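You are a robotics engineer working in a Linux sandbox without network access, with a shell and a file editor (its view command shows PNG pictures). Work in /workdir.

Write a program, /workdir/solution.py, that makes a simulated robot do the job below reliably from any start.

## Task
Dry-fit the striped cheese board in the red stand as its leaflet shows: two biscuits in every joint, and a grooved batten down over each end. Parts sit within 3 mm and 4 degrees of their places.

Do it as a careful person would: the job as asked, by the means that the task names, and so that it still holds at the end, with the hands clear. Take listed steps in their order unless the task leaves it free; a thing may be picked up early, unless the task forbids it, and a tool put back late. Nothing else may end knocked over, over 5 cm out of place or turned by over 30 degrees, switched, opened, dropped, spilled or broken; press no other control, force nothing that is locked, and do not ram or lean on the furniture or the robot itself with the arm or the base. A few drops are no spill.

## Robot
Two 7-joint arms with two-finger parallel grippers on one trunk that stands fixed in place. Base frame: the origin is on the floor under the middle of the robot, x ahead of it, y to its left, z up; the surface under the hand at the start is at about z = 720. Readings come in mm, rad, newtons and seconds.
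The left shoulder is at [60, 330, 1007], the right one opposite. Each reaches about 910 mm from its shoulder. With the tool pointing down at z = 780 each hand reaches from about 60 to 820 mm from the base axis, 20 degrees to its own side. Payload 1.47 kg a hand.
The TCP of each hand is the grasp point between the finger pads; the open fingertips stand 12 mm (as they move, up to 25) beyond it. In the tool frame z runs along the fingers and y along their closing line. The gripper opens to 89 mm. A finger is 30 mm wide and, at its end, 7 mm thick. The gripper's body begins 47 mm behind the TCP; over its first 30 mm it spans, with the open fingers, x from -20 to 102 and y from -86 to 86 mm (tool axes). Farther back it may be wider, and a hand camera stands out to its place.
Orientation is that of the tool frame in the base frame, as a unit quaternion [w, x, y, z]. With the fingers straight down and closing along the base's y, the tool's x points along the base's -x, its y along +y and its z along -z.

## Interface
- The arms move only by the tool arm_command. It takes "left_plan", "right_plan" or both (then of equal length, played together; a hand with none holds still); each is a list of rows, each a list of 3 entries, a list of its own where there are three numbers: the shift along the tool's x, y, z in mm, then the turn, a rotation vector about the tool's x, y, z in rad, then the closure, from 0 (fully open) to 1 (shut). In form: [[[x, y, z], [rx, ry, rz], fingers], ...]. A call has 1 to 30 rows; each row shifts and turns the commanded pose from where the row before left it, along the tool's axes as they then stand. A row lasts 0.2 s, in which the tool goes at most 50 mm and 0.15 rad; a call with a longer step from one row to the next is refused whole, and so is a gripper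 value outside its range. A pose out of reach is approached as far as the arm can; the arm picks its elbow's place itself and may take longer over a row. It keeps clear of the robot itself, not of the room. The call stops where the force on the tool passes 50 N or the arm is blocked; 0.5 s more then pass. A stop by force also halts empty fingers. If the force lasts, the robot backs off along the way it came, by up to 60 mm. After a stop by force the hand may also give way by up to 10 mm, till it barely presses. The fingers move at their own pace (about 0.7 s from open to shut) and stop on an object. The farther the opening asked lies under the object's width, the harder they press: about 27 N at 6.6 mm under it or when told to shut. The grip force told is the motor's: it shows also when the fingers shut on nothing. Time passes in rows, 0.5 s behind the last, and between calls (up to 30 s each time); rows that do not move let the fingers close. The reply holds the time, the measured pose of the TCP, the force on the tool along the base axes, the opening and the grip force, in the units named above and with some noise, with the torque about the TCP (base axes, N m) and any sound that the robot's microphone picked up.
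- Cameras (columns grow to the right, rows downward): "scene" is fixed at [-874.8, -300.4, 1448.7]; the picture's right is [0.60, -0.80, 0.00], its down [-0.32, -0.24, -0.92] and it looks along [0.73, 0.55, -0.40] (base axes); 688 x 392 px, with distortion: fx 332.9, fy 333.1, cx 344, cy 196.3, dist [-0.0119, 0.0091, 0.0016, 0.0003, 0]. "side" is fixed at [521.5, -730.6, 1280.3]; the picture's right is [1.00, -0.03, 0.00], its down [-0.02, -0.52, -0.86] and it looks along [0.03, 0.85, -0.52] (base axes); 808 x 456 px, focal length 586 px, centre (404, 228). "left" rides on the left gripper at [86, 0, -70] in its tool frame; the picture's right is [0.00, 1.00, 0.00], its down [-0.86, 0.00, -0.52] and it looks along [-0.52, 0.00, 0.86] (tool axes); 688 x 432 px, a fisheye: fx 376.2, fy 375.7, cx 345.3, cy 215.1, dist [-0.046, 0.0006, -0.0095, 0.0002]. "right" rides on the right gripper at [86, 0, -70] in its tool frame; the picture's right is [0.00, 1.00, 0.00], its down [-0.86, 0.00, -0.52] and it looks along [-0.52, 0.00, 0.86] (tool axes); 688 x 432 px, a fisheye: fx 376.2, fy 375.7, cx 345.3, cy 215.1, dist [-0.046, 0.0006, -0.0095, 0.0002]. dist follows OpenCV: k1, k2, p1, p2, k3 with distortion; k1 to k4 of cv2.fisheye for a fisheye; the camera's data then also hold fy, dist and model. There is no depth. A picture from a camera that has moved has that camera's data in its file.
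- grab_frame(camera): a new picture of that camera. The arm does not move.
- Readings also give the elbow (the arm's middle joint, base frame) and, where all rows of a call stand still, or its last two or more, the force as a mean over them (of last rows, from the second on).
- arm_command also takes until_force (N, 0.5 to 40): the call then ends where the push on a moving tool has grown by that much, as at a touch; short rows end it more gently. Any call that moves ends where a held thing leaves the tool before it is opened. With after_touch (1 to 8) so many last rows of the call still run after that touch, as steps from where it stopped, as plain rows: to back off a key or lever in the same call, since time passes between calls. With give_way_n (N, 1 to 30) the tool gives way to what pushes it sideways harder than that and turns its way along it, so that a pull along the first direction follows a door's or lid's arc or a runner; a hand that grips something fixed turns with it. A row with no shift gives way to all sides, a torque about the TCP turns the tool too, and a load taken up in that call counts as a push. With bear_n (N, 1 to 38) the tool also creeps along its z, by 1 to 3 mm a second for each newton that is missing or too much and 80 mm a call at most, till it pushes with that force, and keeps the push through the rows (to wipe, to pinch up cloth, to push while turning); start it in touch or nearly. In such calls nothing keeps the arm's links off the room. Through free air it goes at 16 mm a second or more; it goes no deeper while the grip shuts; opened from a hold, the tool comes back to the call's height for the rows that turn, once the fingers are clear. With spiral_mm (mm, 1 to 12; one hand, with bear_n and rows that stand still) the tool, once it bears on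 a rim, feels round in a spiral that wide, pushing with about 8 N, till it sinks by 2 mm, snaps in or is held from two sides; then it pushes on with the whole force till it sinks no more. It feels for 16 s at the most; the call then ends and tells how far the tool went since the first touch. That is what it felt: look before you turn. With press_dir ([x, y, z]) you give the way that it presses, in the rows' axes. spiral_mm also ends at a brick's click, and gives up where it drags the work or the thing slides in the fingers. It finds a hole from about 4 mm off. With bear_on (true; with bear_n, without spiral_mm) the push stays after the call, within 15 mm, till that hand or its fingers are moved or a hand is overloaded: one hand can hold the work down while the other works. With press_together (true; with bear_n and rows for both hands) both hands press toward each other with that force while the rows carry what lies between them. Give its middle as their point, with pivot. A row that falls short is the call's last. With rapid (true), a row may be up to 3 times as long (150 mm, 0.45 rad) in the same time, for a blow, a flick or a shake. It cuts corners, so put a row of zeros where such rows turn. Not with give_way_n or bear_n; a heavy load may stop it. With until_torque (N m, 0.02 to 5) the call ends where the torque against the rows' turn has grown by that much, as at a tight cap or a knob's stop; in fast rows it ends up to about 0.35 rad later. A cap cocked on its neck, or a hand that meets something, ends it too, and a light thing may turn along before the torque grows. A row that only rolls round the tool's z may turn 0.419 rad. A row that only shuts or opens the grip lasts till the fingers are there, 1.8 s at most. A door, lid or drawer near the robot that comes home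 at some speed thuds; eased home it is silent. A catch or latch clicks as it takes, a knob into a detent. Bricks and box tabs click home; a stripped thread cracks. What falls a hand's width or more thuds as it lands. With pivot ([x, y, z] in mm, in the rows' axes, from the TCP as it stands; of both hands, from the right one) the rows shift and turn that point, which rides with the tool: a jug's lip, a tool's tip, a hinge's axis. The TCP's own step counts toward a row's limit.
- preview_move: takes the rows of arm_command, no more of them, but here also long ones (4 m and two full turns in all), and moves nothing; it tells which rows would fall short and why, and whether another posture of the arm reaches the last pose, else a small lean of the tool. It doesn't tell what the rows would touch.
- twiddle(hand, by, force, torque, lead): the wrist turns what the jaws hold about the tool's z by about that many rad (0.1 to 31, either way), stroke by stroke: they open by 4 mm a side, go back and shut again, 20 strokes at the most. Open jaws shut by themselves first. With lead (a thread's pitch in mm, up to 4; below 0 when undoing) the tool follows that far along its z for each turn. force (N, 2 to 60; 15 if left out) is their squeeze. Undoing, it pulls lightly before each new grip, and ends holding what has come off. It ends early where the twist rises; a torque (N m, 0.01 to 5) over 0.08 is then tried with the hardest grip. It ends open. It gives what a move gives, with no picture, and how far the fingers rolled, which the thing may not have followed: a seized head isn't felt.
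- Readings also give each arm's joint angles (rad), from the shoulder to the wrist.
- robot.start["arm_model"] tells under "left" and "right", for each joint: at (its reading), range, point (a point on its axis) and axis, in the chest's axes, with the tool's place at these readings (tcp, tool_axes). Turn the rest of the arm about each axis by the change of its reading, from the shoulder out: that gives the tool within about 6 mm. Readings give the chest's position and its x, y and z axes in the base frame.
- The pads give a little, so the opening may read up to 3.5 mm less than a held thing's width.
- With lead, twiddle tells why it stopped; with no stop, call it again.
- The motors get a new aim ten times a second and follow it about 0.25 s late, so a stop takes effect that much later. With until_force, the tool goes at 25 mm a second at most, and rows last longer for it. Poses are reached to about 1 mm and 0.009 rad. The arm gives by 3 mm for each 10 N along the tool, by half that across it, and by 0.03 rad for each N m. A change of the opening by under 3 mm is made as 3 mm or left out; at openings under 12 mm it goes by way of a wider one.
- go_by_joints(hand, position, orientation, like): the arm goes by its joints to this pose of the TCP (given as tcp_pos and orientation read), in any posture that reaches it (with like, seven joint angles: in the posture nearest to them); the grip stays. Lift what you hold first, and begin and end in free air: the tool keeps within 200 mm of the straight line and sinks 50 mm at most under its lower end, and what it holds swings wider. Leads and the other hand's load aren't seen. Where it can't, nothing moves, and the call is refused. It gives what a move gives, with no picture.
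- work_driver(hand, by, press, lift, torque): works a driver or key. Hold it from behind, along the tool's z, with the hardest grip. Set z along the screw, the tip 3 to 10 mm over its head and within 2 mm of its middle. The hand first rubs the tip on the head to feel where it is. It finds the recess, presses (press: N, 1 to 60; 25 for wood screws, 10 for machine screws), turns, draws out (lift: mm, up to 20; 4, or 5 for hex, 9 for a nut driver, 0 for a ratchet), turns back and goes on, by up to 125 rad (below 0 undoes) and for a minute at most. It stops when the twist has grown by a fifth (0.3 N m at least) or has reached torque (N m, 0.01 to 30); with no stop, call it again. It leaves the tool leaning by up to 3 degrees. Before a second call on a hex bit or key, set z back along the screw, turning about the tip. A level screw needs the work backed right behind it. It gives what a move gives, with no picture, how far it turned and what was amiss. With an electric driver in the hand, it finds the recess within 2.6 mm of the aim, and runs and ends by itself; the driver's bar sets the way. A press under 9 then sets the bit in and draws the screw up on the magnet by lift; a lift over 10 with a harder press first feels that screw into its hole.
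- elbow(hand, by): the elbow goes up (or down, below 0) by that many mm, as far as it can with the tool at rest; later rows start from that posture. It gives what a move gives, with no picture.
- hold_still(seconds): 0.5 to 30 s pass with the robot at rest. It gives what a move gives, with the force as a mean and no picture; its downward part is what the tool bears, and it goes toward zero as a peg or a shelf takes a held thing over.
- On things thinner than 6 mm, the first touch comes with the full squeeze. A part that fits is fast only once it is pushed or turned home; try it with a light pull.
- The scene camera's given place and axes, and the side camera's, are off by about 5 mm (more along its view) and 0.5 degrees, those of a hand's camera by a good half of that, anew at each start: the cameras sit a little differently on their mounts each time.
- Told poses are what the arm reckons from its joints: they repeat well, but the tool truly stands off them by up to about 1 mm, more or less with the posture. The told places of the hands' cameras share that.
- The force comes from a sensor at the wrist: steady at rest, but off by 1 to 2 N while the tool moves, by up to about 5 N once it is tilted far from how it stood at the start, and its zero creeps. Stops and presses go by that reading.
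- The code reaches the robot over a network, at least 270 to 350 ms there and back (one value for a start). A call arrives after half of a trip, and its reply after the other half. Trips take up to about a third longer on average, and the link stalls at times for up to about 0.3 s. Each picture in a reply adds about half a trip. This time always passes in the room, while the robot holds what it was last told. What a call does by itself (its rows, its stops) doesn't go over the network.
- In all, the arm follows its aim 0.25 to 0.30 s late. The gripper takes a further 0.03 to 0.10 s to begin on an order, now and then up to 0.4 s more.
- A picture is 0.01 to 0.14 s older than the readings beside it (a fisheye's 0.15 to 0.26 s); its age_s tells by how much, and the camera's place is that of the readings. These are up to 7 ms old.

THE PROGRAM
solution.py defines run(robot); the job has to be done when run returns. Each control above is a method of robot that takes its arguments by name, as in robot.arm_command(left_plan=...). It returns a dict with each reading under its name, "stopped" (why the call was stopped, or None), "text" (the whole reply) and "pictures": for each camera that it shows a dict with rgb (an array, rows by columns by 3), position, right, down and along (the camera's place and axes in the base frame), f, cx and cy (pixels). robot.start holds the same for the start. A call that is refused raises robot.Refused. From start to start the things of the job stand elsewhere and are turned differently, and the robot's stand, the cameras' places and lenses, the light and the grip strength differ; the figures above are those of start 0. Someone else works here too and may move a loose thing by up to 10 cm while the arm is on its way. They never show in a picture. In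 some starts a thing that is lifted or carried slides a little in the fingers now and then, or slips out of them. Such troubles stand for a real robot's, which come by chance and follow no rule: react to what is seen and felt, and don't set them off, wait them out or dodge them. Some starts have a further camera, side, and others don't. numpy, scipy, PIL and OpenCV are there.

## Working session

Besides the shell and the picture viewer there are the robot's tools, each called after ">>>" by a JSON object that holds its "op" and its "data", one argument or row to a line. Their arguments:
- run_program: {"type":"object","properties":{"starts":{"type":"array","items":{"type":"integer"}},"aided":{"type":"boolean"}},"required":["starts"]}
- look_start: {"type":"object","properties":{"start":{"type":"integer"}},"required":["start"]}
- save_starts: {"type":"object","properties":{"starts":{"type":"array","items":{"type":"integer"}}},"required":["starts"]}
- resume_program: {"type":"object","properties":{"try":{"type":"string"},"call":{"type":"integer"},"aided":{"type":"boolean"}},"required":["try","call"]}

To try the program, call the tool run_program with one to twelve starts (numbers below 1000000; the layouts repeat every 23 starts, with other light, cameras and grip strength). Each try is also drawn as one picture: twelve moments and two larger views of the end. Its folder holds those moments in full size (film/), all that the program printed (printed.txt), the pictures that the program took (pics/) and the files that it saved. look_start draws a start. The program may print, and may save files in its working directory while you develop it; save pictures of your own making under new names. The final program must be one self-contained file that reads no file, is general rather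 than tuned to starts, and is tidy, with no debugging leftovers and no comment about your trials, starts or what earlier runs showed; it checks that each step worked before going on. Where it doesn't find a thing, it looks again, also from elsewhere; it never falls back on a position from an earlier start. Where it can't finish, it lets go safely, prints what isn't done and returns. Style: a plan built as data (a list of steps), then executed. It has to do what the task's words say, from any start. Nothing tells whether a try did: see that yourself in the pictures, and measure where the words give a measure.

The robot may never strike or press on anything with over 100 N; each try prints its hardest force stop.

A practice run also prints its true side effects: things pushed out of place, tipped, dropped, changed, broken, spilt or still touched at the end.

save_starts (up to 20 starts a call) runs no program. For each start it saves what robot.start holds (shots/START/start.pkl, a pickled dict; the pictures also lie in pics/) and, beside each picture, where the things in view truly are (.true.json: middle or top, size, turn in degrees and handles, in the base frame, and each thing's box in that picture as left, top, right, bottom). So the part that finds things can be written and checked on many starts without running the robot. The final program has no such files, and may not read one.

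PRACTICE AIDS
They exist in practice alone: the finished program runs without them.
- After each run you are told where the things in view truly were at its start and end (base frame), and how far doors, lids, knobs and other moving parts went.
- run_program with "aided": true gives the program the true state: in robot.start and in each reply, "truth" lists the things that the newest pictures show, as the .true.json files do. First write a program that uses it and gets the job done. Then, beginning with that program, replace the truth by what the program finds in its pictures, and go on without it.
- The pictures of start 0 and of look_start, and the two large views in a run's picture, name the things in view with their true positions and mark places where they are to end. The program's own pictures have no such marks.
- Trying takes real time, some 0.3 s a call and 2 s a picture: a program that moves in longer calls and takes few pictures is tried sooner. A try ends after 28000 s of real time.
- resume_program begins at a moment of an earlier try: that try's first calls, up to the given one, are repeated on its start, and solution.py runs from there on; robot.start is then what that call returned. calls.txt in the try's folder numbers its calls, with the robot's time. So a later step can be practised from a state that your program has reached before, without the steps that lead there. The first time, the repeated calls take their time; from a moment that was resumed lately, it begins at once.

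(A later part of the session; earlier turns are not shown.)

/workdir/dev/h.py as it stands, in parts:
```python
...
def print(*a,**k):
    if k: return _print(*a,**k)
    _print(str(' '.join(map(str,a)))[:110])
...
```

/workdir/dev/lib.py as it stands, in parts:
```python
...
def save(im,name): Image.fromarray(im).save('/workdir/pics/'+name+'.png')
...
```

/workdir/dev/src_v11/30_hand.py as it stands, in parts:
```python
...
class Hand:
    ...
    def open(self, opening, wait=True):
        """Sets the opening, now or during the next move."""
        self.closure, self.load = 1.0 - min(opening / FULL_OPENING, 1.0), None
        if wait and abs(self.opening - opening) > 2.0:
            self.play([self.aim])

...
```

```bash
cd /workdir; tail -c +28900 src/50_job.py; dev/build.sh; wc solution.py; bash dev/all.sh 2>&1 | tail -30
```

```text
stand_in(view)
        place = axes * self.stand.inverse() * meant.pose
        if kind is OVAL_BISCUIT:
            leeway = [3, 0.4, 0.7, 0.02, 0.02, 0.004]
            pose, share = locate([view], kind.shape, place, [4, 0.6, 0, 0, 0, 0], leeway, place.p[2] - 1.0)
        else:
            pose, share = locate_top([view], kind.shape, place, (8.0, 4.0, 4.0), 0.03)
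        return (squared(pose, place.p[2]), place) if share > (0.4 if kind is OVAL_BISCUIT else 0.6) else None

    def check(self, step):
        """Makes sure that a part sits in its place, and sets it right where two looks show that it doesn't."""
        hold, kind = self.put_in[step], step.part.kind
        self.use(hold.grip.hand)
        hold.grip.hand.open(hold.grip.width + 2 * FINGER_ROOM, wait=False)
        for tries_left in (2, 1, 0):
            looks = []
            for aside in (2.0, 1.0, 1.5) if kind is OVAL_BISCUIT else (0.0, 1.0, 0.5):
                look = self.see_fitted(step, aside) if len(looks) < 2 else None
                if look:
                    seen, place = look
                    offset, twist = (seen.p - place.p) @ self.stand.R, turn_between(place.R, seen.R)
                    if abs(offset[0]) < (TOLERANCE[kind.shape] if tries_left else 3.0):
                        self.fitted[step] = Part(kind, Pose(step.part.pose.p + offset, turn(twist) @ step.part.pose.R))
                        return
                    looks.append((Part(kind, seen), offset[0]))
            if not looks or not tries_left:
                break
            self.set_right(step, *looks[0])
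        raise Mishap(f"the {kind.name} is not seen in its place")

    def set_right(self, step, part, offset):
        """Takes hold of a part in the board again and moves it back along the board by most of its offset."""
        hold = Hold(self.put_in[step].grip, part, self.put_in[step].tilt, 0.0, 0.0)
        hand = hold.grip.hand
        hand.travel(hold.tool(hold.grip.depth + HOVER), self.obstacles(step))
        self.grasp(hold)
        hand.play([hand.aim.raised(4.0)])
        goal = Part(part.kind, part.pose.shifted(-0.75 * offset * self.stand.R[:, 0]))
        self.lower(hand, goal, 4.0, -6.0, part.kind.push)
        self.let_go(hand, hold.grip.depth)

    def fetch_for(self, step):
        """Gets a part for this step into a hand that can fit it."""
        kind, place = step.part.kind, step.part.carried(self.stand)
        parts = [part for part in self.loose if part.kind is kind]
        parts.sort(key=lambda part: part.pose.p[0] * (1 if kind is GROOVED_BATTEN else -1))
        if not parts:
            raise Mishap(f"no {kind.name} is to be seen")
        for part in parts:
            if part.fallen:
                return self.retrieve(part, place)
        transfer = None
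        for part in parts:
            transfer = transfer or self.fetch(part, lambda: plan_fitting(self.hands, part, place, self.obstacles(part)))
        if transfer is None:
            part = self.set_aside(parts[0], step)
            transfer = part and self.fetch(part, lambda: plan_fitting(self.hands, part, place, self.obstacles(part)))
        if transfer is None:
            raise Mishap(f"no hand can fit the {kind.name}")
        return transfer.put

    def insert(self, step):
        """Fetches a part for this step and puts it in. A batten that has met something needs a new grip."""
        if step.part.kind.shape is STAVE_SHAPE:
            self.bring_out_staves()
        hold = self.fetch_for(step)
        hand, kind = hold.grip.hand, step.part.kind
        for _ in range(1 if kind is GROOVED_BATTEN else 2):
            goal, overhang = self.take_aim(hold, step)
            self.put_in[step] = hold  # should it slip out now, it may well drop into its place
            if self.seat(hand, goal, overhang):
                return self.let_go(hand, hold.grip.depth)
            del self.put_in[step]
            hand.play([eased(hand, Part(kind, goal.pose.raised(kind.travel + 10.0)))], 12.0)
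        raise Mishap(f"the {kind.name} does not go in")

    def fit(self, step):
        """Does a step and checks it. A part that went in counts as fallen out again if none is missing on the bench."""
        if step.part.kind not in self.missing():
            self.put_in.pop(step, None)
        if step not in self.put_in:
            self.insert(step)
        self.check(step)

    def look_over(self):
        """Makes sure that neither batten has pushed the other out of its place."""
        for step in sorted(self.steps[-2:], key=lambda step: step in self.fitted):
            self.fitted.pop(step, None)
            self.fit(step)


def run(robot):
    job = Job(robot)
    plan = [("bring the hands to the bench", job.get_ready),
            ("find the parts", job.survey),
            *[(f"take the {hand.side} hand's bearings", functools.partial(job.take_bearings, hand))
              for hand in job.hands[::-1]],
            *[(f"fit {step.name}", functools.partial(job.fit, step)) for step in job.steps],
            ("look the battens over", job.look_over),
            ("take the hands away", job.get_ready)]
    troubles = Mishap, robot.Refused, ValueError, ZeroDivisionError  # the last two where a picture shows too little
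    for done, (name, action) in enumerate(plan):
        for attempt in range(ATTEMPTS):
            try:
                if attempt:
                    job.recover()
                action()
                break
            except troubles as trouble:
                print(f"{name}: {trouble}")
        else:
            for last_action in (job.clear_hand, job.lay_down, job.get_ready):
                with contextlib.suppress(*troubles):
                    last_action()
            print("Not done: " + "; ".join(name for name, _ in plan[done:]))
            return
    print("The board is dry-fitted.")
  2313  13975 117502 solution.py
The board is dry-fitted.
8 t 502 cpu 9 Jr-0.1 Jr-0.1 Jl-0.1 Jl-0.1 Pbat[570. -50.]-119
The board is dry-fitted.
9 t 477 cpu 8 Jr-0.1 Pbat[570.  -0.]-119
The board is dry-fitted.
10 t 503 cpu 9 Pche[600. -30.]60 Jr-0.1 Jr-0.1 Jl0.7 Pbat[570.  -0.]-119
The board is dry-fitted.
11 t 496 cpu 9 Jr-0.1 Jr-0.1*left_biscuit_of_joint_ Jr-0.1 Jr-0.1 Pbat[ 570. -170.]89 Jr-0.1*left_batten Pbat[570.  -0.]-119
The board is dry-fitted.
12 t 488 cpu 8 Jr-0.1 Jl-0.1 Pbat[570.   0.]-119
The board is dry-fitted.
13 t 488 cpu 8 Jr-0.1 Jr-0.1*left_biscuit_of_joint_ Pbat[570.  -0.]-119
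The board is dry-fitted.
14 t 494 cpu 8 Jr-0.1 Jr-0.1 Jl-0.1 Pbat[570.  -0.]-119
The board is dry-fitted.
15 t 476 cpu 9 Pche[530. 210.]90 Pbat[570.  30.]59
The board is dry-fitted.
16 t 488 cpu 9 Jr-0.1 Jr-0.1 Pbat[570.  40.]59 Jl0.7
The board is dry-fitted.
17 t 481 cpu 8 Jr-0.1*left_biscuit_of_joint_ Pbat[570.  10.]-119
The board is dry-fitted.
18 t 483 cpu 8 Jr-0.1 Pbat[570.  -0.]-119
The board is dry-fitted.
19 t 551 cpu 10 Jl-0.1*stave_2,_the_maple_sta Jr-0.1*right_biscuit_of_joint Jr-0.1 Jl-0.1*stave_4,_the_maple_sta Jl-0.1*stave_5,_the_plain_wal Pbat[610. -80.]89 Jr-0.1 Pbat[640.   0.]29 Jl-0.1*left_batten
The board is dry-fitted.
20 t 490 cpu 9 Jr-0.1*left_biscuit_of_joint_ Jl-0.1 Jl-0.1 Pbat[570.  10.]-119
The board is dry-fitted.
21 t 505 cpu 10 Pche[610.  30.]60 Jl-0.1 Jr-0.1 Pbat[570.  -0.]-119
The board is dry-fitted.
22 t 501 cpu 9 Jl-0.1 Jl-0.1*stave_1,_the_slotted_w Jr-0.1 Jl-0.1 Jl-0.1 Pbat[570.   0.]-119
```

```bash
cd /workdir; cp solution.py dev/solution_v11_clean.py; md5sum solution.py; grep -n "open(\|pickle\|truth" solution.py | grep -v "hand.open\|\.open("
```

```text
2a019fbcc5c7295dd968f661ff0227eb  solution.py
1281:    def open(self, opening, wait=True):
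```

>>> {"op": "run_program", "data": {
  "starts": [96,97,98,99,100,101,102,103,104,105,106,107]
}}

```text
start 96: the program ran to its end; ended at 632 s after 327 calls; force stops 0; side effects: none; picture: runs/037_start96/film.png
truly, at the start (base frame, mm): tongued walnut stave middle [576.0, 293.0, 737.0], turned 123.0 degrees; tongued maple stave middle [741.0, 461.0, 737.0], turned 11.0 degrees; tongued cherry stave middle [770.0, 293.0, 737.0], turned -24.0 degrees; tongued maple stave middle [572.0, 70.0, 737.0], turned -64.0 degrees; tongued walnut stave middle [685.0, 407.0, 737.0], turned 0.0 degrees; oval beech biscuit middle [549.0, -96.0, 737.0], turned -90.0 degrees; oval beech biscuit middle [593.0, -96.0, 737.0], turned -90.0 degrees; oval beech biscuit middle [637.0, -96.0, 737.0], turned -90.0 degrees; oval beech biscuit middle [681.0, -96.0, 737.0], turned -90.0 degrees; oval beech biscuit middle [549.0, -184.0, 737.0], turned -90.0 degrees; oval beech biscuit middle [593.0, -184.0, 737.0], turned -90.0 degrees; oval beech biscuit middle [637.0, -184.0, 737.0], turned -90.0 degrees; oval beech biscuit middle [681.0, -184.0, 737.0], turned -90.0 degrees; grooved oak batten middle [730.0, -210.0, 811.0], turned -90.0 degrees; grooved oak batten middle [800.0, -210.0, 811.0], turned -90.0 degrees; brown mailer left inner wall middle [625.0, -504.0, 721.0], turned to 0.0 degrees (shut 90.0, open 0.0)
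truly, at the end (base frame, mm): tongued walnut stave middle [725.0, 101.0, 745.0], turned 90.0 degrees; tongued maple stave middle [725.0, 101.0, 779.0], turned -90.0 degrees; tongued cherry stave middle [725.0, 100.0, 813.0], turned -90.0 degrees; tongued maple stave middle [725.0, 100.0, 847.0], turned -90.0 degrees; tongued walnut stave middle [725.0, 100.0, 881.0], turned -90.0 degrees; oval beech biscuit middle [725.0, 53.0, 863.0], turned -90.0 degrees; oval beech biscuit middle [725.0, 53.0, 829.0], turned -90.0 degrees; oval beech biscuit middle [725.0, 53.0, 795.0], turned -90.0 degrees; oval beech biscuit middle [725.0, 53.0, 761.0], turned -90.0 degrees; oval beech biscuit middle [726.0, 149.0, 863.0], turned -90.0 degrees; oval beech biscuit middle [725.0, 149.0, 829.0], turned -90.0 degrees; oval beech biscuit middle [725.0, 149.0, 795.0], turned -90.0 degrees; oval beech biscuit middle [725.0, 149.0, 761.0], turned -90.0 degrees; grooved oak batten middle [725.0, -3.0, 813.0], turned -90.0 degrees; grooved oak batten middle [725.0, 204.0, 813.0], turned 90.0 degrees; brown mailer left inner wall middle [625.0, -504.0, 721.0], turned to 0.0 degrees (shut 90.0, open 0.0)
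truly, parts that move: brown mailer left inner wall turns from 90 (shut) to 0 (open) degrees: 0 at the start, 0 to 0 on the way, 0 at the end
fit stave 1, the slotted walnut stave: the slotted walnut stave is not where it was seen
The board is dry-fitted.

start 97: the program ran to its end; ended at 710 s after 370 calls; force stops 0; side effects: none; picture: runs/037_start97/film.png
truly, at the start (base frame, mm): 
truly, at the end (base frame, mm): tongued walnut stave middle [725.0, 50.0, 745.0], turned -90.0 degrees; tongued maple stave middle [725.0, 50.0, 847.0], turned 90.0 degrees; tongued cherry stave middle [725.0, 50.0, 813.0], turned 90.0 degrees; tongued maple stave middle [725.0, 50.0, 779.0], turned -90.0 degrees; tongued walnut stave middle [725.0, 50.0, 881.0], turned -90.0 degrees; grooved oak batten middle [725.0, -53.0, 813.0], turned -90.0 degrees; grooved oak batten middle [725.0, 154.0, 813.0], turned 90.0 degrees; brown mailer left inner wall middle [625.0, -554.0, 721.0], turned to 0.0 degrees (shut 90.0, open 0.0); brown mailer left wall top middle [625.0, -580.0, 721.0], turned to -0.0 degrees (shut 90.0, open 0.0); brown mailer left outer wall middle [625.0, -607.0, 721.0], turned to -0.0 degrees (shut 90.0, open 0.0); brown mailer left front ear middle [551.0, -613.0, 721.0], turned to -0.0 degrees (shut 90.0, open 0.0); brown mailer left back ear middle [699.0, -613.0, 721.0], turned to 0.0 degrees (shut 90.0, open 0.0); brown mailer left lid wing middle [776.0, -626.0, 721.0], turned to 0.0 degrees (shut 90.0, open 0.0); brown mailer front wall middle [550.0, -720.0, 721.0], turned to 0.0 degrees (shut 90.0, open 0.0); brown mailer middle [625.0, -720.0, 721.0], turned -90.0 degrees; brown mailer back wall middle [701.0, -720.0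, 721.0], turned to -0.0 degrees (shut 90.0, open 0.0)
truly, parts that move: brown mailer left inner wall turns from 90 (shut) to 0 (open) degrees: 0 at the start, 0 to 0 on the way, 0 at the end; brown mailer left wall top turns from 90 (shut) to 0 (open) degrees: -0 at the start, -0 to -0 on the way, -0 at the end; brown mailer left outer wall turns from 90 (shut) to 0 (open) degrees: -0 at the start, -0 to -0 on the way, -0 at the end; brown mailer left front ear turns from 90 (shut) to 0 (open) degrees: -0 at the start, -0 to -0 on the way, -0 at the end; brown mailer left back ear turns from 90 (shut) to 0 (open) degrees: 0 at the start, 0 to 0 on the way, 0 at the end; brown mailer left lid wing turns from 90 (shut) to 0 (open) degrees: 0 at the start, 0 to 0 on the way, 0 at the end; brown mailer front wall turns from 90 (shut) to 0 (open) degrees: 0 at the start, 0 to 0 on the way, 0 at the end; brown mailer back wall turns from 90 (shut) to 0 (open) degrees: -0 at the start, -0 to -0 on the way, -0 at the end
fit stave 1, the slotted walnut stave: the slotted walnut stave has left the left hand
fit stave 4, the maple stave: the maple stave has left the left hand
The board is dry-fitted.

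start 98: the program ran to its end; ended at 668 s after 354 calls; force stops 0; side effects: none; picture: runs/037_start98/film.png
truly, at the start (base frame, mm): tongued walnut stave middle [706.0, 269.0, 737.0], turned -3.0 degrees; tongued maple stave middle [603.0, 357.0, 737.0], turned -3.0 degrees; tongued cherry stave middle [807.0, 41.0, 737.0], turned 102.0 degrees; tongued maple stave middle [632.0, 137.0, 737.0], turned 71.0 degrees; tongued walnut stave middle [685.0, 313.0, 737.0], turned 3.0 degrees; oval beech biscuit middle [549.0, -196.0, 737.0], turned -90.0 degrees; oval beech biscuit middle [593.0, -196.0, 737.0], turned -90.0 degrees; oval beech biscuit middle [637.0, -196.0, 737.0], turned -90.0 degrees; oval beech biscuit middle [681.0, -196.0, 737.0], turned -90.0 degrees; oval beech biscuit middle [549.0, -284.0, 737.0], turned -90.0 degrees; oval beech biscuit middle [593.0, -284.0, 737.0], turned -90.0 degrees; oval beech biscuit middle [637.0, -284.0, 737.0], turned -90.0 degrees; oval beech biscuit middle [681.0, -284.0, 737.0], turned -90.0 degrees; grooved oak batten middle [730.0, -310.0, 811.0], turned -90.0 degrees; grooved oak batten middle [800.0, -310.0, 811.0], turned -90.0 degrees
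truly, at the end (base frame, mm): tongued walnut stave middle [725.0, 0.0, 745.0], turned -90.0 degrees; tongued maple stave middle [725.0, 1.0, 847.0], turned -90.0 degrees; tongued cherry stave middle [725.0, 1.0, 813.0], turned 90.0 degrees; tongued maple stave middle [725.0, 1.0, 779.0], turned 90.0 degrees; tongued walnut stave middle [725.0, 0.0, 881.0], turned -90.0 degrees; grooved oak batten middle [726.0, -103.0, 813.0], turned -90.0 degrees; grooved oak batten middle [725.0, 104.0, 813.0], turned 90.0 degrees; brown mailer left inner wall middle [625.0, -604.0, 721.0], turned to 0.0 degrees (shut 90.0, open 0.0); brown mailer left wall top middle [625.0, -630.0, 721.0], turned to -0.0 degrees (shut 90.0, open 0.0); brown mailer left outer wall middle [625.0, -657.0, 721.0], turned to -0.0 degrees (shut 90.0, open 0.0); brown mailer left front ear middle [551.0, -663.0, 721.0], turned to -0.0 degrees (shut 90.0, open 0.0); brown mailer left back ear middle [699.0, -663.0, 721.0], turned to 0.0 degrees (shut 90.0, open 0.0); brown mailer left lid wing middle [776.0, -676.0, 721.0], turned to 0.0 degrees (shut 90.0, open 0.0); brown mailer front wall middle [550.0, -770.0, 721.0], turned to 0.0 degrees (shut 90.0, open 0.0); brown mailer middle [625.0, -770.0, 721.0], turned -90.0 degrees; mailer leaflet middle [982.0, -460.0, 853.0], turned -90.0 degrees
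truly, parts that move: brown mailer left inner wall turns from 90 (shut) to 0 (open) degrees: 0 at the start, 0 to 0 on the way, 0 at the end; brown mailer left front ear turns from 90 (shut) to 0 (open) degrees: -0 at the start, -0 to -0 on the way, -0 at the end; brown mailer left wall top turns from 90 (shut) to 0 (open) degrees: -0 at the start, -0 to -0 on the way, -0 at the end; brown mailer left outer wall turns from 90 (shut) to 0 (open) degrees: -0 at the start, -0 to -0 on the way, -0 at the end; brown mailer left back ear turns from 90 (shut) to 0 (open) degrees: 0 at the start, 0 to 0 on the way, 0 at the end; brown mailer left lid wing turns from 90 (shut) to 0 (open) degrees: 0 at the start, 0 to 0 on the way, 0 at the end; brown mailer front wall turns from 90 (shut) to 0 (open) degrees: 0 at the start, 0 to 0 on the way, 0 at the end
The board is dry-fitted.

start 99: the program ran to its end; ended at 596 s after 304 calls; force stops 0; side effects: none; picture: runs/037_start99/film.png
truly, at the start (base frame, mm): tongued walnut stave middle [822.0, 215.0, 737.0], turned 90.0 degrees; tongued maple stave middle [611.0, 363.0, 737.0], turned -5.0 degrees; tongued cherry stave middle [583.0, 74.0, 737.0], turned 75.0 degrees; tongued maple stave middle [645.0, 291.0, 737.0], turned -163.0 degrees; tongued walnut stave middle [724.0, 446.0, 737.0], turned 0.0 degrees; oval beech biscuit middle [549.0, -96.0, 737.0], turned -90.0 degrees; oval beech biscuit middle [593.0, -96.0, 737.0], turned -90.0 degrees; oval beech biscuit middle [637.0, -96.0, 737.0], turned -90.0 degrees; oval beech biscuit middle [681.0, -96.0, 737.0], turned -90.0 degrees; oval beech biscuit middle [549.0, -184.0, 737.0], turned -90.0 degrees; oval beech biscuit middle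 [593.0, -184.0, 737.0], turned -90.0 degrees; oval beech biscuit middle [637.0, -184.0, 737.0], turned -90.0 degrees; oval beech biscuit middle [681.0, -184.0, 737.0], turned -90.0 degrees; grooved oak batten middle [730.0, -210.0, 811.0], turned -90.0 degrees; grooved oak batten middle [800.0, -210.0, 811.0], turned -90.0 degrees
truly, at the end (base frame, mm): tongued walnut stave middle [725.0, 100.0, 745.0], turned 90.0 degrees; tongued maple stave middle [725.0, 100.0, 847.0], turned -90.0 degrees; tongued cherry stave middle [725.0, 100.0, 813.0], turned 90.0 degrees; tongued maple stave middle [725.0, 100.0, 779.0], turned 90.0 degrees; tongued walnut stave middle [725.0, 100.0, 881.0], turned -90.0 degrees; grooved oak batten middle [725.0, -3.0, 813.0], turned -90.0 degrees; grooved oak batten middle [725.0, 204.0, 813.0], turned 90.0 degrees; brown mailer left inner wall middle [625.0, -504.0, 721.0], turned to 0.0 degrees (shut 90.0, open 0.0); brown mailer left wall top middle [625.0, -530.0, 721.0], turned to -0.0 degrees (shut 90.0, open 0.0); brown mailer left front ear middle [551.0, -563.0, 721.0], turned to -0.0 degrees (shut 90.0, open 0.0); brown mailer left outer wall middle [625.0, -557.0, 721.0], turned to -0.0 degrees (shut 90.0, open 0.0); brown mailer left back ear middle [699.0, -563.0, 721.0], turned to 0.0 degrees (shut 90.0, open 0.0); brown mailer front wall middle [550.0, -670.0, 721.0], turned to 0.0 degrees (shut 90.0, open 0.0); brown mailer middle [625.0, -670.0, 721.0], turned -90.0 degrees; brown mailer left lid wing middle [776.0, -576.0, 721.0], turned to 0.0 degrees (shut 90.0, open 0.0); brown mailer back wall middle [701.0, -670.0, 721.0], turned to -0.0 degrees (shut 90.0, open 0.0)
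truly, parts that move: brown mailer left inner wall turns from 90 (shut) to 0 (open) degrees: 0 at the start, 0 to 0 on the way, 0 at the end; brown mailer left wall top turns from 90 (shut) to 0 (open) degrees: -0 at the start, -0 to -0 on the way, -0 at the end; brown mailer left front ear turns from 90 (shut) to 0 (open) degrees: -0 at the start, -0 to -0 on the way, -0 at the end; brown mailer left outer wall turns from 90 (shut) to 0 (open) degrees: -0 at the start, -0 to -0 on the way, -0 at the end; brown mailer left back ear turns from 90 (shut) to 0 (open) degrees: 0 at the start, 0 to 0 on the way, 0 at the end; brown mailer front wall turns from 90 (shut) to 0 (open) degrees: 0 at the start, 0 to 0 on the way, 0 at the end; brown mailer left lid wing turns from 90 (shut) to 0 (open) degrees: 0 at the start, 0 to 0 on the way, 0 at the end; brown mailer back wall turns from 90 (shut) to 0 (open) degrees: -0 at the start, -0 to -0 on the way, -0 at the end
The board is dry-fitted.

start 100: the program ran to its end; ended at 860 s after 436 calls; force stops 0; side effects: none; picture: runs/037_start100/film.png
truly, at the start (base frame, mm): tongued walnut stave middle [670.0, 268.0, 737.0], turned 3.0 degrees; tongued maple stave middle [590.0, 136.0, 737.0], turned 18.0 degrees; tongued cherry stave middle [584.0, -13.0, 737.0], turned -27.0 degrees; tongued maple stave middle [716.0, 211.0, 737.0], turned -7.0 degrees; tongued walnut stave middle [780.0, 353.0, 737.0], turned 1.0 degrees; oval beech biscuit middle [549.0, -196.0, 737.0], turned -90.0 degrees; oval beech biscuit middle [593.0, -196.0, 737.0], turned -90.0 degrees; oval beech biscuit middle [637.0, -196.0, 737.0], turned -90.0 degrees; oval beech biscuit middle [681.0, -196.0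, 737.0], turned -90.0 degrees; oval beech biscuit middle [549.0, -284.0, 737.0], turned -90.0 degrees; oval beech biscuit middle [593.0, -284.0, 737.0], turned -90.0 degrees; oval beech biscuit middle [637.0, -284.0, 737.0], turned -90.0 degrees; oval beech biscuit middle [681.0, -284.0, 737.0], turned -90.0 degrees; grooved oak batten middle [730.0, -310.0, 811.0], turned -90.0 degrees; grooved oak batten middle [800.0, -310.0, 811.0], turned -90.0 degrees
truly, at the end (base frame, mm): tongued walnut stave middle [725.0, -1.0, 745.0], turned -90.0 degrees; tongued maple stave middle [725.0, 0.0, 847.0], turned -90.0 degrees; tongued cherry stave middle [725.0, 0.0, 813.0], turned -90.0 degrees; tongued maple stave middle [725.0, -1.0, 779.0], turned -90.0 degrees; tongued walnut stave middle [725.0, -1.0, 881.0], turned -90.0 degrees; grooved oak batten middle [725.0, -104.0, 813.0], turned -91.0 degrees; grooved oak batten middle [725.0, 103.0, 813.0], turned 90.0 degrees; brown mailer left inner wall middle [625.0, -604.0, 721.0], turned to 0.0 degrees (shut 90.0, open 0.0); brown mailer left wall top middle [625.0, -630.0, 721.0], turned to -0.0 degrees (shut 90.0, open 0.0); brown mailer left outer wall middle [625.0, -657.0, 721.0], turned to -0.0 degrees (shut 90.0, open 0.0); brown mailer left front ear middle [551.0, -663.0, 721.0], turned to -0.0 degrees (shut 90.0, open 0.0); brown mailer left back ear middle [699.0, -663.0, 721.0], turned to 0.0 degrees (shut 90.0, open 0.0); brown mailer left lid wing middle [776.0, -676.0, 721.0], turned to 0.0 degrees (shut 90.0, open 0.0); brown mailer front wall middle [550.0, -770.0, 721.0], turned to 0.0 degrees (shut 90.0, open 0.0); brown mailer middle [625.0, -770.0, 721.0], turned -90.0 degrees; mailer leaflet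 middle [982.0, -460.0, 853.0], turned -90.0 degrees
truly, parts that move: brown mailer left inner wall turns from 90 (shut) to 0 (open) degrees: 0 at the start, 0 to 0 on the way, 0 at the end; brown mailer left wall top turns from 90 (shut) to 0 (open) degrees: -0 at the start, -0 to -0 on the way, -0 at the end; brown mailer left outer wall turns from 90 (shut) to 0 (open) degrees: -0 at the start, -0 to -0 on the way, -0 at the end; brown mailer left front ear turns from 90 (shut) to 0 (open) degrees: -0 at the start, -0 to -0 on the way, -0 at the end; brown mailer left back ear turns from 90 (shut) to 0 (open) degrees: 0 at the start, 0 to 0 on the way, 0 at the end; brown mailer front wall turns from 90 (shut) to 0 (open) degrees: 0 at the start, 0 to 0 on the way, 0 at the end; brown mailer left lid wing turns from 90 (shut) to 0 (open) degrees: 0 at the start, 0 to 0 on the way, 0 at the end
fit stave 1, the slotted walnut stave: the slotted walnut stave is not seen in its place
The board is dry-fitted.

start 101: the program ran to its end; ended at 619 s after 316 calls; force stops 0; side effects: none; picture: runs/037_start101/film.png
truly, at the start (base frame, mm): tongued walnut stave middle [695.0, 393.0, 737.0], turned 2.0 degrees; tongued maple stave middle [733.0, 355.0, 737.0], turned 1.0 degrees; tongued cherry stave middle [542.0, 202.0, 737.0], turned 100.0 degrees; tongued maple stave middle [588.0, -39.0, 737.0], turned 40.0 degrees; tongued walnut stave middle [693.0, 255.0, 737.0], turned -9.0 degrees; oval beech biscuit middle [549.0, -196.0, 737.0], turned -90.0 degrees; oval beech biscuit middle [593.0, -196.0, 737.0], turned -90.0 degrees; oval beech biscuit middle [637.0, -196.0, 737.0], turned -90.0 degrees; oval beech biscuit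 middle [681.0, -196.0, 737.0], turned -90.0 degrees; oval beech biscuit middle [549.0, -284.0, 737.0], turned -90.0 degrees; oval beech biscuit middle [593.0, -284.0, 737.0], turned -90.0 degrees; oval beech biscuit middle [637.0, -284.0, 737.0], turned -90.0 degrees; oval beech biscuit middle [681.0, -284.0, 737.0], turned -90.0 degrees; grooved oak batten middle [730.0, -310.0, 811.0], turned -90.0 degrees; grooved oak batten middle [800.0, -310.0, 811.0], turned -90.0 degrees
truly, at the end (base frame, mm): tongued walnut stave middle [725.0, 0.0, 745.0], turned -90.0 degrees; tongued maple stave middle [725.0, 0.0, 779.0], turned -90.0 degrees; tongued cherry stave middle [725.0, 0.0, 813.0], turned 90.0 degrees; tongued maple stave middle [725.0, 0.0, 847.0], turned 90.0 degrees; tongued walnut stave middle [725.0, 0.0, 881.0], turned -90.0 degrees; oval beech biscuit middle [726.0, -48.0, 863.0], turned -90.0 degrees; oval beech biscuit middle [725.0, 48.0, 829.0], turned -90.0 degrees; oval beech biscuit middle [725.0, 49.0, 795.0], turned -90.0 degrees; oval beech biscuit middle [725.0, 48.0, 761.0], turned 90.0 degrees; oval beech biscuit middle [725.0, 48.0, 863.0], turned -90.0 degrees; oval beech biscuit middle [726.0, -48.0, 829.0], turned -90.0 degrees; oval beech biscuit middle [725.0, -48.0, 795.0], turned -90.0 degrees; oval beech biscuit middle [725.0, -48.0, 761.0], turned 90.0 degrees; grooved oak batten middle [725.0, -103.0, 813.0], turned -90.0 degrees; grooved oak batten middle [725.0, 104.0, 813.0], turned 90.0 degrees; brown mailer left inner wall middle [625.0, -604.0, 721.0], turned to 0.0 degrees (shut 90.0, open 0.0)
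truly, parts that move: brown mailer left inner wall turns from 90 (shut) to 0 (open) degrees: 0 at the start, 0 to 0 on the way, 0 at the end; brown mailer left front ear turns from 90 (shut) to 0 (open) degrees: -0 at the start, -0 to -0 on the way, -0 at the end
The board is dry-fitted.

start 102: the program ran to its end; ended at 702 s after 356 calls; force stops 0; side effects: none; picture: runs/037_start102/film.png
truly, at the start (base frame, mm): 
truly, at the end (base frame, mm): tongued walnut stave middle [725.0, -1.0, 745.0], turned 90.0 degrees; tongued maple stave middle [725.0, -1.0, 779.0], turned 90.0 degrees; tongued cherry stave middle [725.0, -1.0, 813.0], turned 90.0 degrees; tongued maple stave middle [725.0, -1.0, 847.0], turned 90.0 degrees; tongued walnut stave middle [725.0, -1.0, 881.0], turned -90.0 degrees; oval beech biscuit middle [725.0, 47.0, 863.0], turned -90.0 degrees; oval beech biscuit middle [725.0, -49.0, 829.0], turned -90.0 degrees; oval beech biscuit middle [725.0, 47.0, 795.0], turned -90.0 degrees; oval beech biscuit middle [725.0, 47.0, 761.0], turned 90.0 degrees; oval beech biscuit middle [725.0, -50.0, 863.0], turned -90.0 degrees; oval beech biscuit middle [725.0, 47.0, 829.0], turned -90.0 degrees; oval beech biscuit middle [725.0, -49.0, 795.0], turned -90.0 degrees; oval beech biscuit middle [725.0, -49.0, 761.0], turned 90.0 degrees; grooved oak batten middle [725.0, -104.0, 813.0], turned -90.0 degrees; grooved oak batten middle [725.0, 102.0, 813.0], turned 90.0 degrees; brown mailer left inner wall middle [625.0, -604.0, 721.0], turned to 0.0 degrees (shut 90.0, open 0.0)
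truly, parts that move: brown mailer left inner wall turns from 90 (shut) to 0 (open) degrees: 0 at the start, 0 to 0 on the way, 0 at the end
fit stave 4, the maple stave: the maple stave is not where it was seen
The board is dry-fitted.

start 103: the program ran to its end; ended at 600 s after 313 calls; force stops 0; side effects: none; picture: runs/037_start103/film.png
truly, at the start (base frame, mm): tongued walnut stave middle [540.0, -73.0, 737.0], turned -85.0 degrees; tongued maple stave middle [543.0, 174.0, 737.0], turned -79.0 degrees; tongued cherry stave middle [642.0, -73.0, 737.0], turned -103.0 degrees; tongued maple stave middle [711.0, 130.0, 737.0], turned -163.0 degrees; tongued walnut stave middle [687.0, 235.0, 737.0], turned 15.0 degrees; oval beech biscuit middle [549.0, -296.0, 737.0], turned -90.0 degrees; oval beech biscuit middle [593.0, -296.0, 737.0], turned -90.0 degrees; oval beech biscuit middle [637.0, -296.0, 737.0], turned -90.0 degrees; oval beech biscuit middle [681.0, -296.0, 737.0], turned -90.0 degrees; oval beech biscuit middle [549.0, -384.0, 737.0], turned -90.0 degrees; oval beech biscuit middle [593.0, -384.0, 737.0], turned -90.0 degrees; oval beech biscuit middle [637.0, -384.0, 737.0], turned -90.0 degrees; oval beech biscuit middle [681.0, -384.0, 737.0], turned -90.0 degrees; grooved oak batten middle [730.0, -410.0, 811.0], turned -90.0 degrees; grooved oak batten middle [800.0, -410.0, 811.0], turned -90.0 degrees
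truly, at the end (base frame, mm): tongued walnut stave middle [725.0, -101.0, 745.0], turned -90.0 degrees; tongued maple stave middle [725.0, -101.0, 847.0], turned -90.0 degrees; tongued cherry stave middle [725.0, -101.0, 813.0], turned -90.0 degrees; tongued maple stave middle [725.0, -101.0, 779.0], turned -90.0 degrees; tongued walnut stave middle [725.0, -101.0, 881.0], turned 90.0 degrees; grooved oak batten middle [725.0, -204.0, 813.0], turned -90.0 degrees; grooved oak batten middle [725.0, 3.0, 813.0], turned 90.0 degrees; brown mailer left inner wall middle [625.0, -704.0, 721.0], turned to 0.0 degrees (shut 90.0, open 0.0); brown mailer left wall top middle [625.0, -730.0, 721.0], turned to -0.0 degrees (shut 90.0, open 0.0); brown mailer left outer wall middle [625.0, -757.0, 721.0], turned to -0.0 degrees (shut 90.0, open 0.0); brown mailer left front ear middle [551.0, -763.0, 721.0], turned to -0.0 degrees (shut 90.0, open 0.0); brown mailer left back ear middle [699.0, -763.0, 721.0], turned to 0.0 degrees (shut 90.0, open 0.0)
truly, parts that move: brown mailer left inner wall turns from 90 (shut) to 0 (open) degrees: 0 at the start, 0 to 0 on the way, 0 at the end; brown mailer left wall top turns from 90 (shut) to 0 (open) degrees: -0 at the start, -0 to -0 on the way, -0 at the end; brown mailer left outer wall turns from 90 (shut) to 0 (open) degrees: -0 at the start, -0 to -0 on the way, -0 at the end; brown mailer left front ear turns from 90 (shut) to 0 (open) degrees: -0 at the start, -0 to -0 on the way, -0 at the end; brown mailer left back ear turns from 90 (shut) to 0 (open) degrees: 0 at the start, 0 to 0 on the way, 0 at the end
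The board is dry-fitted.

start 104: the program ran to its end; ended at 614 s after 309 calls; force stops 0; side effects: none; picture: runs/037_start104/film.png
truly, at the start (base frame, mm): tongued walnut stave middle [610.0, 97.0, 737.0], turned 78.0 degrees; tongued maple stave middle [690.0, 356.0, 737.0], turned -5.0 degrees; tongued cherry stave middle [759.0, 156.0, 737.0], turned -171.0 degrees; tongued maple stave middle [722.0, 249.0, 737.0], turned -10.0 degrees; tongued walnut stave middle [695.0, 301.0, 737.0], turned -1.0 degrees; oval beech biscuit middle [549.0, -196.0, 737.0], turned -90.0 degrees; oval beech biscuit middle [593.0, -196.0, 737.0], turned -90.0 degrees; oval beech biscuit middle [637.0, -196.0, 737.0], turned -90.0 degrees; oval beech biscuit middle [681.0, -196.0, 737.0], turned -90.0 degrees; oval beech biscuit middle [549.0, -284.0, 737.0], turned -90.0 degrees; oval beech biscuit middle [593.0, -284.0, 737.0], turned -90.0 degrees; oval beech biscuit middle [637.0, -284.0, 737.0], turned -90.0 degrees; oval beech biscuit middle [681.0, -284.0, 737.0], turned -90.0 degrees; grooved oak batten middle [730.0, -310.0, 811.0], turned -90.0 degrees; grooved oak batten middle [800.0, -310.0, 811.0], turned -90.0 degrees; brown mailer left inner wall middle [625.0, -604.0, 721.0], turned to 0.0 degrees (shut 90.0, open 0.0)
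truly, at the end (base frame, mm): tongued walnut stave middle [725.0, 0.0, 745.0], turned 90.0 degrees; tongued maple stave middle [725.0, 0.0, 847.0], turned -90.0 degrees; tongued cherry stave middle [725.0, 0.0, 813.0], turned 90.0 degrees; tongued maple stave middle [725.0, 0.0, 779.0], turned -90.0 degrees; tongued walnut stave middle [725.0, 0.0, 881.0], turned -90.0 degrees; oval beech biscuit middle [725.0, -48.0, 863.0], turned -90.0 degrees; oval beech biscuit middle [725.0, 48.0, 829.0], turned -90.0 degrees; oval beech biscuit middle [725.0, 48.0, 795.0], turned -90.0 degrees; oval beech biscuit middle [725.0, 48.0, 761.0], turned 90.0 degrees; oval beech biscuit middle [725.0, 47.0, 863.0], turned -90.0 degrees; oval beech biscuit middle [725.0, -48.0, 829.0], turned -90.0 degrees; oval beech biscuit middle [725.0, -48.0, 795.0], turned -90.0 degrees; oval beech biscuit middle [725.0, -48.0, 761.0], turned 90.0 degrees; grooved oak batten middle [725.0, -103.0, 813.0], turned -90.0 degrees; grooved oak batten middle [725.0, 103.0, 813.0], turned 90.0 degrees; brown mailer left inner wall middle [625.0, -604.0, 721.0], turned to 0.0 degrees (shut 90.0, open 0.0)
truly, parts that move: brown mailer left inner wall turns from 90 (shut) to 0 (open) degrees: 0 at the start, 0 to 0 on the way, 0 at the end
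The board is dry-fitted.

start 105: the program ran to its end; ended at 720 s after 364 calls; force stops 0; side effects: none; picture: runs/037_start105/film.png
truly, at the start (base frame, mm): 
truly, at the end (base frame, mm): tongued walnut stave middle [725.0, 50.0, 745.0], turned 90.0 degrees; tongued maple stave middle [725.0, 51.0, 779.0], turned -90.0 degrees; tongued cherry stave middle [725.0, 51.0, 813.0], turned -90.0 degrees; tongued maple stave middle [725.0, 51.0, 847.0], turned -90.0 degrees; tongued walnut stave middle [725.0, 51.0, 881.0], turned -89.0 degrees; oval beech biscuit middle [725.0, 100.0, 829.0], turned -89.0 degrees; grooved oak batten middle [725.0, -53.0, 813.0], turned -90.0 degrees; grooved oak batten middle [724.0, 154.0, 813.0], turned 90.0 degrees; brown mailer left inner wall middle [625.0, -554.0, 721.0], turned to 0.0 degrees (shut 90.0, open 0.0); brown mailer left wall top middle [625.0, -580.0, 721.0], turned to -0.0 degrees (shut 90.0, open 0.0); brown mailer left outer wall middle [625.0, -607.0, 721.0], turned to -0.0 degrees (shut 90.0, open 0.0); brown mailer left front ear middle [551.0, -613.0, 721.0], turned to -0.0 degrees (shut 90.0, open 0.0); brown mailer left back ear middle [699.0, -613.0, 721.0], turned to 0.0 degrees (shut 90.0, open 0.0); brown mailer left lid wing middle [776.0, -626.0, 721.0], turned to 0.0 degrees (shut 90.0, open 0.0); brown mailer front wall middle [550.0, -720.0, 721.0], turned to 0.0 degrees (shut 90.0, open 0.0); brown mailer middle [625.0, -720.0, 721.0], turned -90.0 degrees
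truly, parts that move: brown mailer left inner wall turns from 90 (shut) to 0 (open) degrees: 0 at the start, 0 to 0 on the way, 0 at the end; brown mailer left wall top turns from 90 (shut) to 0 (open) degrees: -0 at the start, -0 to -0 on the way, -0 at the end; brown mailer left outer wall turns from 90 (shut) to 0 (open) degrees: -0 at the start, -0 to -0 on the way, -0 at the end; brown mailer left front ear turns from 90 (shut) to 0 (open) degrees: -0 at the start, -0 to -0 on the way, -0 at the end; brown mailer left back ear turns from 90 (shut) to 0 (open) degrees: 0 at the start, 0 to 0 on the way, 0 at the end; brown mailer left lid wing turns from 90 (shut) to 0 (open) degrees: 0 at the start, 0 to 0 on the way, 0 at the end; brown mailer front wall turns from 90 (shut) to 0 (open) degrees: 0 at the start, 0 to 0 on the way, 0 at the end
fit left batten: the batten does not go in
The board is dry-fitted.

start 106: the program ran to its end; ended at 679 s after 351 calls; force stops 0; side effects: none; picture: runs/037_start106/film.png
truly, at the start (base frame, mm): tongued walnut stave middle [549.0, 109.0, 737.0], turned -95.0 degrees; tongued maple stave middle [746.0, 366.0, 737.0], turned 170.0 degrees; tongued cherry stave middle [699.0, 171.0, 737.0], turned 1.0 degrees; tongued maple stave middle [695.0, 236.0, 737.0], turned 8.0 degrees; tongued walnut stave middle [687.0, 308.0, 737.0], turned 2.0 degrees; oval beech biscuit middle [549.0, -196.0, 737.0], turned -90.0 degrees; oval beech biscuit middle [593.0, -196.0, 737.0], turned -90.0 degrees; oval beech biscuit middle [637.0, -196.0, 737.0], turned -90.0 degrees; oval beech biscuit middle [681.0, -196.0, 737.0], turned -90.0 degrees; oval beech biscuit middle [549.0, -284.0, 737.0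], turned -90.0 degrees; oval beech biscuit middle [593.0, -284.0, 737.0], turned -90.0 degrees; oval beech biscuit middle [637.0, -284.0, 737.0], turned -90.0 degrees; oval beech biscuit middle [681.0, -284.0, 737.0], turned -90.0 degrees; grooved oak batten middle [730.0, -310.0, 811.0], turned -90.0 degrees; grooved oak batten middle [800.0, -310.0, 811.0], turned -90.0 degrees
truly, at the end (base frame, mm): tongued walnut stave middle [725.0, -1.0, 745.0], turned -90.0 degrees; tongued maple stave middle [725.0, -1.0, 779.0], turned 90.0 degrees; tongued cherry stave middle [725.0, -1.0, 813.0], turned -90.0 degrees; tongued maple stave middle [725.0, -1.0, 847.0], turned -90.0 degrees; tongued walnut stave middle [725.0, -1.0, 881.0], turned -90.0 degrees; grooved oak batten middle [725.0, -104.0, 813.0], turned -90.0 degrees; grooved oak batten middle [725.0, 103.0, 813.0], turned 90.0 degrees; brown mailer left inner wall middle [625.0, -604.0, 721.0], turned to 0.0 degrees (shut 90.0, open 0.0); brown mailer left wall top middle [625.0, -630.0, 721.0], turned to -0.0 degrees (shut 90.0, open 0.0); brown mailer left outer wall middle [625.0, -657.0, 721.0], turned to -0.0 degrees (shut 90.0, open 0.0); brown mailer left front ear middle [551.0, -663.0, 721.0], turned to -0.0 degrees (shut 90.0, open 0.0); brown mailer left back ear middle [699.0, -663.0, 721.0], turned to 0.0 degrees (shut 90.0, open 0.0); brown mailer left lid wing middle [776.0, -676.0, 721.0], turned to 0.0 degrees (shut 90.0, open 0.0); brown mailer front wall middle [550.0, -770.0, 721.0], turned to 0.0 degrees (shut 90.0, open 0.0); brown mailer middle [625.0, -770.0, 721.0], turned -90.0 degrees; mailer leaflet middle [982.0, -460.0, 853.0], turned -90.0 degrees
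truly, parts that move: brown mailer left inner wall turns from 90 (shut) to 0 (open) degrees: 0 at the start, 0 to 0 on the way, 0 at the end; brown mailer left wall top turns from 90 (shut) to 0 (open) degrees: -0 at the start, -0 to -0 on the way, -0 at the end; brown mailer left outer wall turns from 90 (shut) to 0 (open) degrees: -0 at the start, -0 to -0 on the way, -0 at the end; brown mailer left front ear turns from 90 (shut) to 0 (open) degrees: -0 at the start, -0 to -0 on the way, -0 at the end; brown mailer left back ear turns from 90 (shut) to 0 (open) degrees: 0 at the start, 0 to 0 on the way, 0 at the end; brown mailer left lid wing turns from 90 (shut) to 0 (open) degrees: 0 at the start, 0 to 0 on the way, 0 at the end; brown mailer front wall turns from 90 (shut) to 0 (open) degrees: 0 at the start, 0 to 0 on the way, 0 at the end
fit stave 1, the slotted walnut stave: the slotted walnut stave is not where it was seen
fit stave 5, the plain walnut stave: the plain walnut stave has left the left hand
The board is dry-fitted.

start 107: the program ran to its end; ended at 1124 s after 524 calls; force stops 0; side effects: none; picture: runs/037_start107/film.png
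truly, at the start (base frame, mm): 
truly, at the end (base frame, mm): tongued walnut stave middle [725.0, 101.0, 745.0], turned -90.0 degrees; tongued maple stave middle [725.0, 100.0, 779.0], turned -90.0 degrees; tongued cherry stave middle [725.0, 100.0, 813.0], turned -90.0 degrees; tongued maple stave middle [725.0, 99.0, 847.0], turned -90.0 degrees; tongued walnut stave middle [725.0, 99.0, 881.0], turned -90.0 degrees; oval beech biscuit middle [725.0, 52.0, 829.0], turned -90.0 degrees; grooved oak batten middle [725.0, -4.0, 813.0], turned -90.0 degrees; grooved oak batten middle [725.0, 204.0, 813.0], turned 90.0 degrees; brown mailer left inner wall middle [625.0, -504.0, 721.0], turned to 0.0 degrees (shut 90.0, open 0.0); brown mailer left wall top middle [625.0, -530.0, 721.0], turned to -0.0 degrees (shut 90.0, open 0.0); brown mailer left front ear middle [551.0, -563.0, 721.0], turned to -0.0 degrees (shut 90.0, open 0.0); brown mailer left outer wall middle [625.0, -557.0, 721.0], turned to -0.0 degrees (shut 90.0, open 0.0); brown mailer left back ear middle [699.0, -563.0, 721.0], turned to 0.0 degrees (shut 90.0, open 0.0); brown mailer front wall middle [550.0, -670.0, 721.0], turned to 0.0 degrees (shut 90.0, open 0.0); brown mailer middle [625.0, -670.0, 721.0], turned -90.0 degrees; brown mailer left lid wing middle [776.0, -576.0, 721.0], turned to 0.0 degrees (shut 90.0, open 0.0)
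truly, parts that move: brown mailer left inner wall turns from 90 (shut) to 0 (open) degrees: 0 at the start, 0 to 0 on the way, 0 at the end; brown mailer left wall top turns from 90 (shut) to 0 (open) degrees: -0 at the start, -0 to -0 on the way, -0 at the end; brown mailer left front ear turns from 90 (shut) to 0 (open) degrees: -0 at the start, -0 to -0 on the way, -0 at the end; brown mailer left outer wall turns from 90 (shut) to 0 (open) degrees: -0 at the start, -0 to -0 on the way, -0 at the end; brown mailer left back ear turns from 90 (shut) to 0 (open) degrees: 0 at the start, 0 to 0 on the way, 0 at the end; brown mailer front wall turns from 90 (shut) to 0 (open) degrees: 0 at the start, 0 to 0 on the way, 0 at the end; brown mailer left lid wing turns from 90 (shut) to 0 (open) degrees: 0 at the start, 0 to 0 on the way, 0 at the end
fit stave 1, the slotted walnut stave: the cherry stave has left the left hand
fit right biscuit of joint 4: the biscuit has left the left hand
fit right batten: the batten has slid in the fingers
The board is dry-fitted.
```

```bash
cd /workdir; ls runs/037_start107 runs/037_start107/film | head -40; python3 -c "
from PIL import Image
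print(Image.open('runs/037_start107/film.png').size)"
```

```text
runs/037_start107:
calls.txt
film
film.png
pics
printed.txt
solution.py

runs/037_start107/film:
00_0s.png
01_47s.png
02_90s.png
03_136s.png
04_190s.png
05_270s.png
06_345s.png
07_490s.png
08_674s.png
09_832s.png
10_976s.png
11_1124s.png
(1280, 1000)
```

View /workdir/runs/037_start107/film.png

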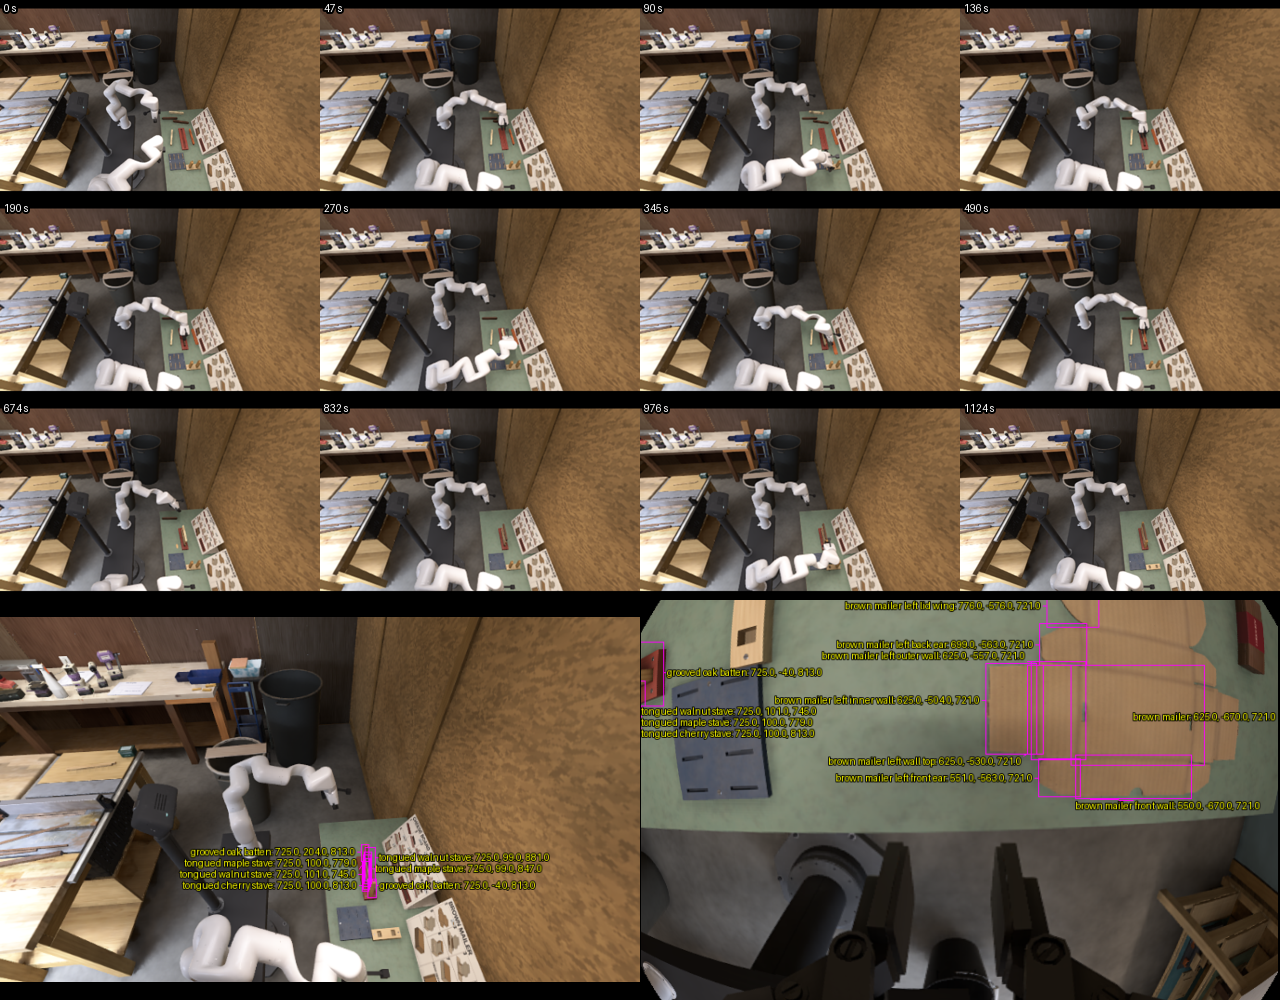

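```bash
cd /workdir; python3 - <<'E'
from PIL import Image, ImageDraw
import glob
ims=[]
for s in range(96,108):
    f=sorted(glob.glob(f'runs/037_start{s}/film/*.png'))[-1]
    im=Image.open(f).convert('RGB'); print(s,f,im.size, len(glob.glob(f'runs/037_start{s}/pics/*.png')))
    ims.append((s,im))
w,h=ims[0][1].size
W=Image.new('RGB',(3*520,4*300))
for i,(s,im) in enumerate(ims):
    t=im.resize((520,300),Image.LANCZOS); ImageDraw.Draw(t).text((4,4),str(s),fill='yellow'); W.paste(t,((i%3)*520,(i//3)*300))
W.save('pics/m.png')
E
ls runs/037_start97/pics | tail -8; head -c 1500 runs/037_start97/calls.txt
```

```text
96 runs/037_start96/film/11_632s.png (640, 400) 82
97 runs/037_start97/film/11_710s.png (640, 400) 88
98 runs/037_start98/film/11_668s.png (640, 400) 80
99 runs/037_start99/film/11_596s.png (640, 400) 74
100 runs/037_start100/film/11_860s.png (640, 400) 100
101 runs/037_start101/film/11_619s.png (640, 400) 75
102 runs/037_start102/film/11_702s.png (640, 400) 85
103 runs/037_start103/film/11_600s.png (640, 400) 77
104 runs/037_start104/film/11_614s.png (640, 400) 74
105 runs/037_start105/film/11_720s.png (640, 400) 84
106 runs/037_start106/film/11_679s.png (640, 400) 87
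107 runs/037_start107/film/11_1124s.png (640, 400) 121
397_right.json
397_right.png
399_right.json
399_right.png
412_right.json
412_right.png
415_left.json
415_left.png
1 5.8 s arm_command
2 11.6 s arm_command
3 13.7 s arm_command
4 14.0 s grab_frame
5 16.6 s arm_command
6 16.9 s grab_frame
7 19.9 s arm_command
8 21.9 s arm_command
9 22.2 s grab_frame
10 24.8 s arm_command
11 25.1 s grab_frame
12 38.7 s arm_command
13 39.0 s grab_frame
14 43.0 s arm_command
15 46.7 s arm_command
16 47.0 s grab_frame
17 51.6 s arm_command
18 51.9 s grab_frame
19 53.9 s arm_command
20 54.1 s grab_frame
21 56.6 s arm_command
22 58.1 s arm_command
23 59.5 s arm_command
24 61.1 s arm_command
25 62.8 s arm_command
26 65.1 s arm_command
27 65.4 s grab_frame
28 68.0 s arm_command
29 68.3 s grab_frame
30 71.2 s arm_command
31 72.7 s arm_command
32 74.7 s arm_command
33 75.0 s grab_frame
34 77.7 s arm_command
35 78.0 s grab_frame
36 88.9 s arm_command
37 91.2 s arm_command
38 91.5 s grab_frame
39 93.4 s arm_command
40 93.7 s grab_frame
41 96.2 s arm_command
42 97.4 s arm_command
43 98.9 s arm_command
44 103.4 s arm_command
45 103.7 s grab_frame
46 105.7 s arm_command
47 107.3 s arm_command
48 110.6 s arm_command
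49 111.8 s arm_command
50 113.1 s arm_command
51 114.8 s arm_command
52 115.0 s grab_frame
53 119.0 s arm_command
54 124.6 s arm_command
55 124.9 s grab_frame
56 126.9 s arm_command
57 127.2 s grab_frame
58 129.3 s arm_command
59 130.5 s arm_command
60 132.0 s arm_command
61 137.2 s arm_command
62 138.4 s elbow
63 139.9 s go_by_joints
64 143.8 s arm_command
65 144.1 s grab_frame
66 146.3 s arm_command
67 148.0 s arm_command
68 149.6 s arm_command
69 152.6 s ar
```

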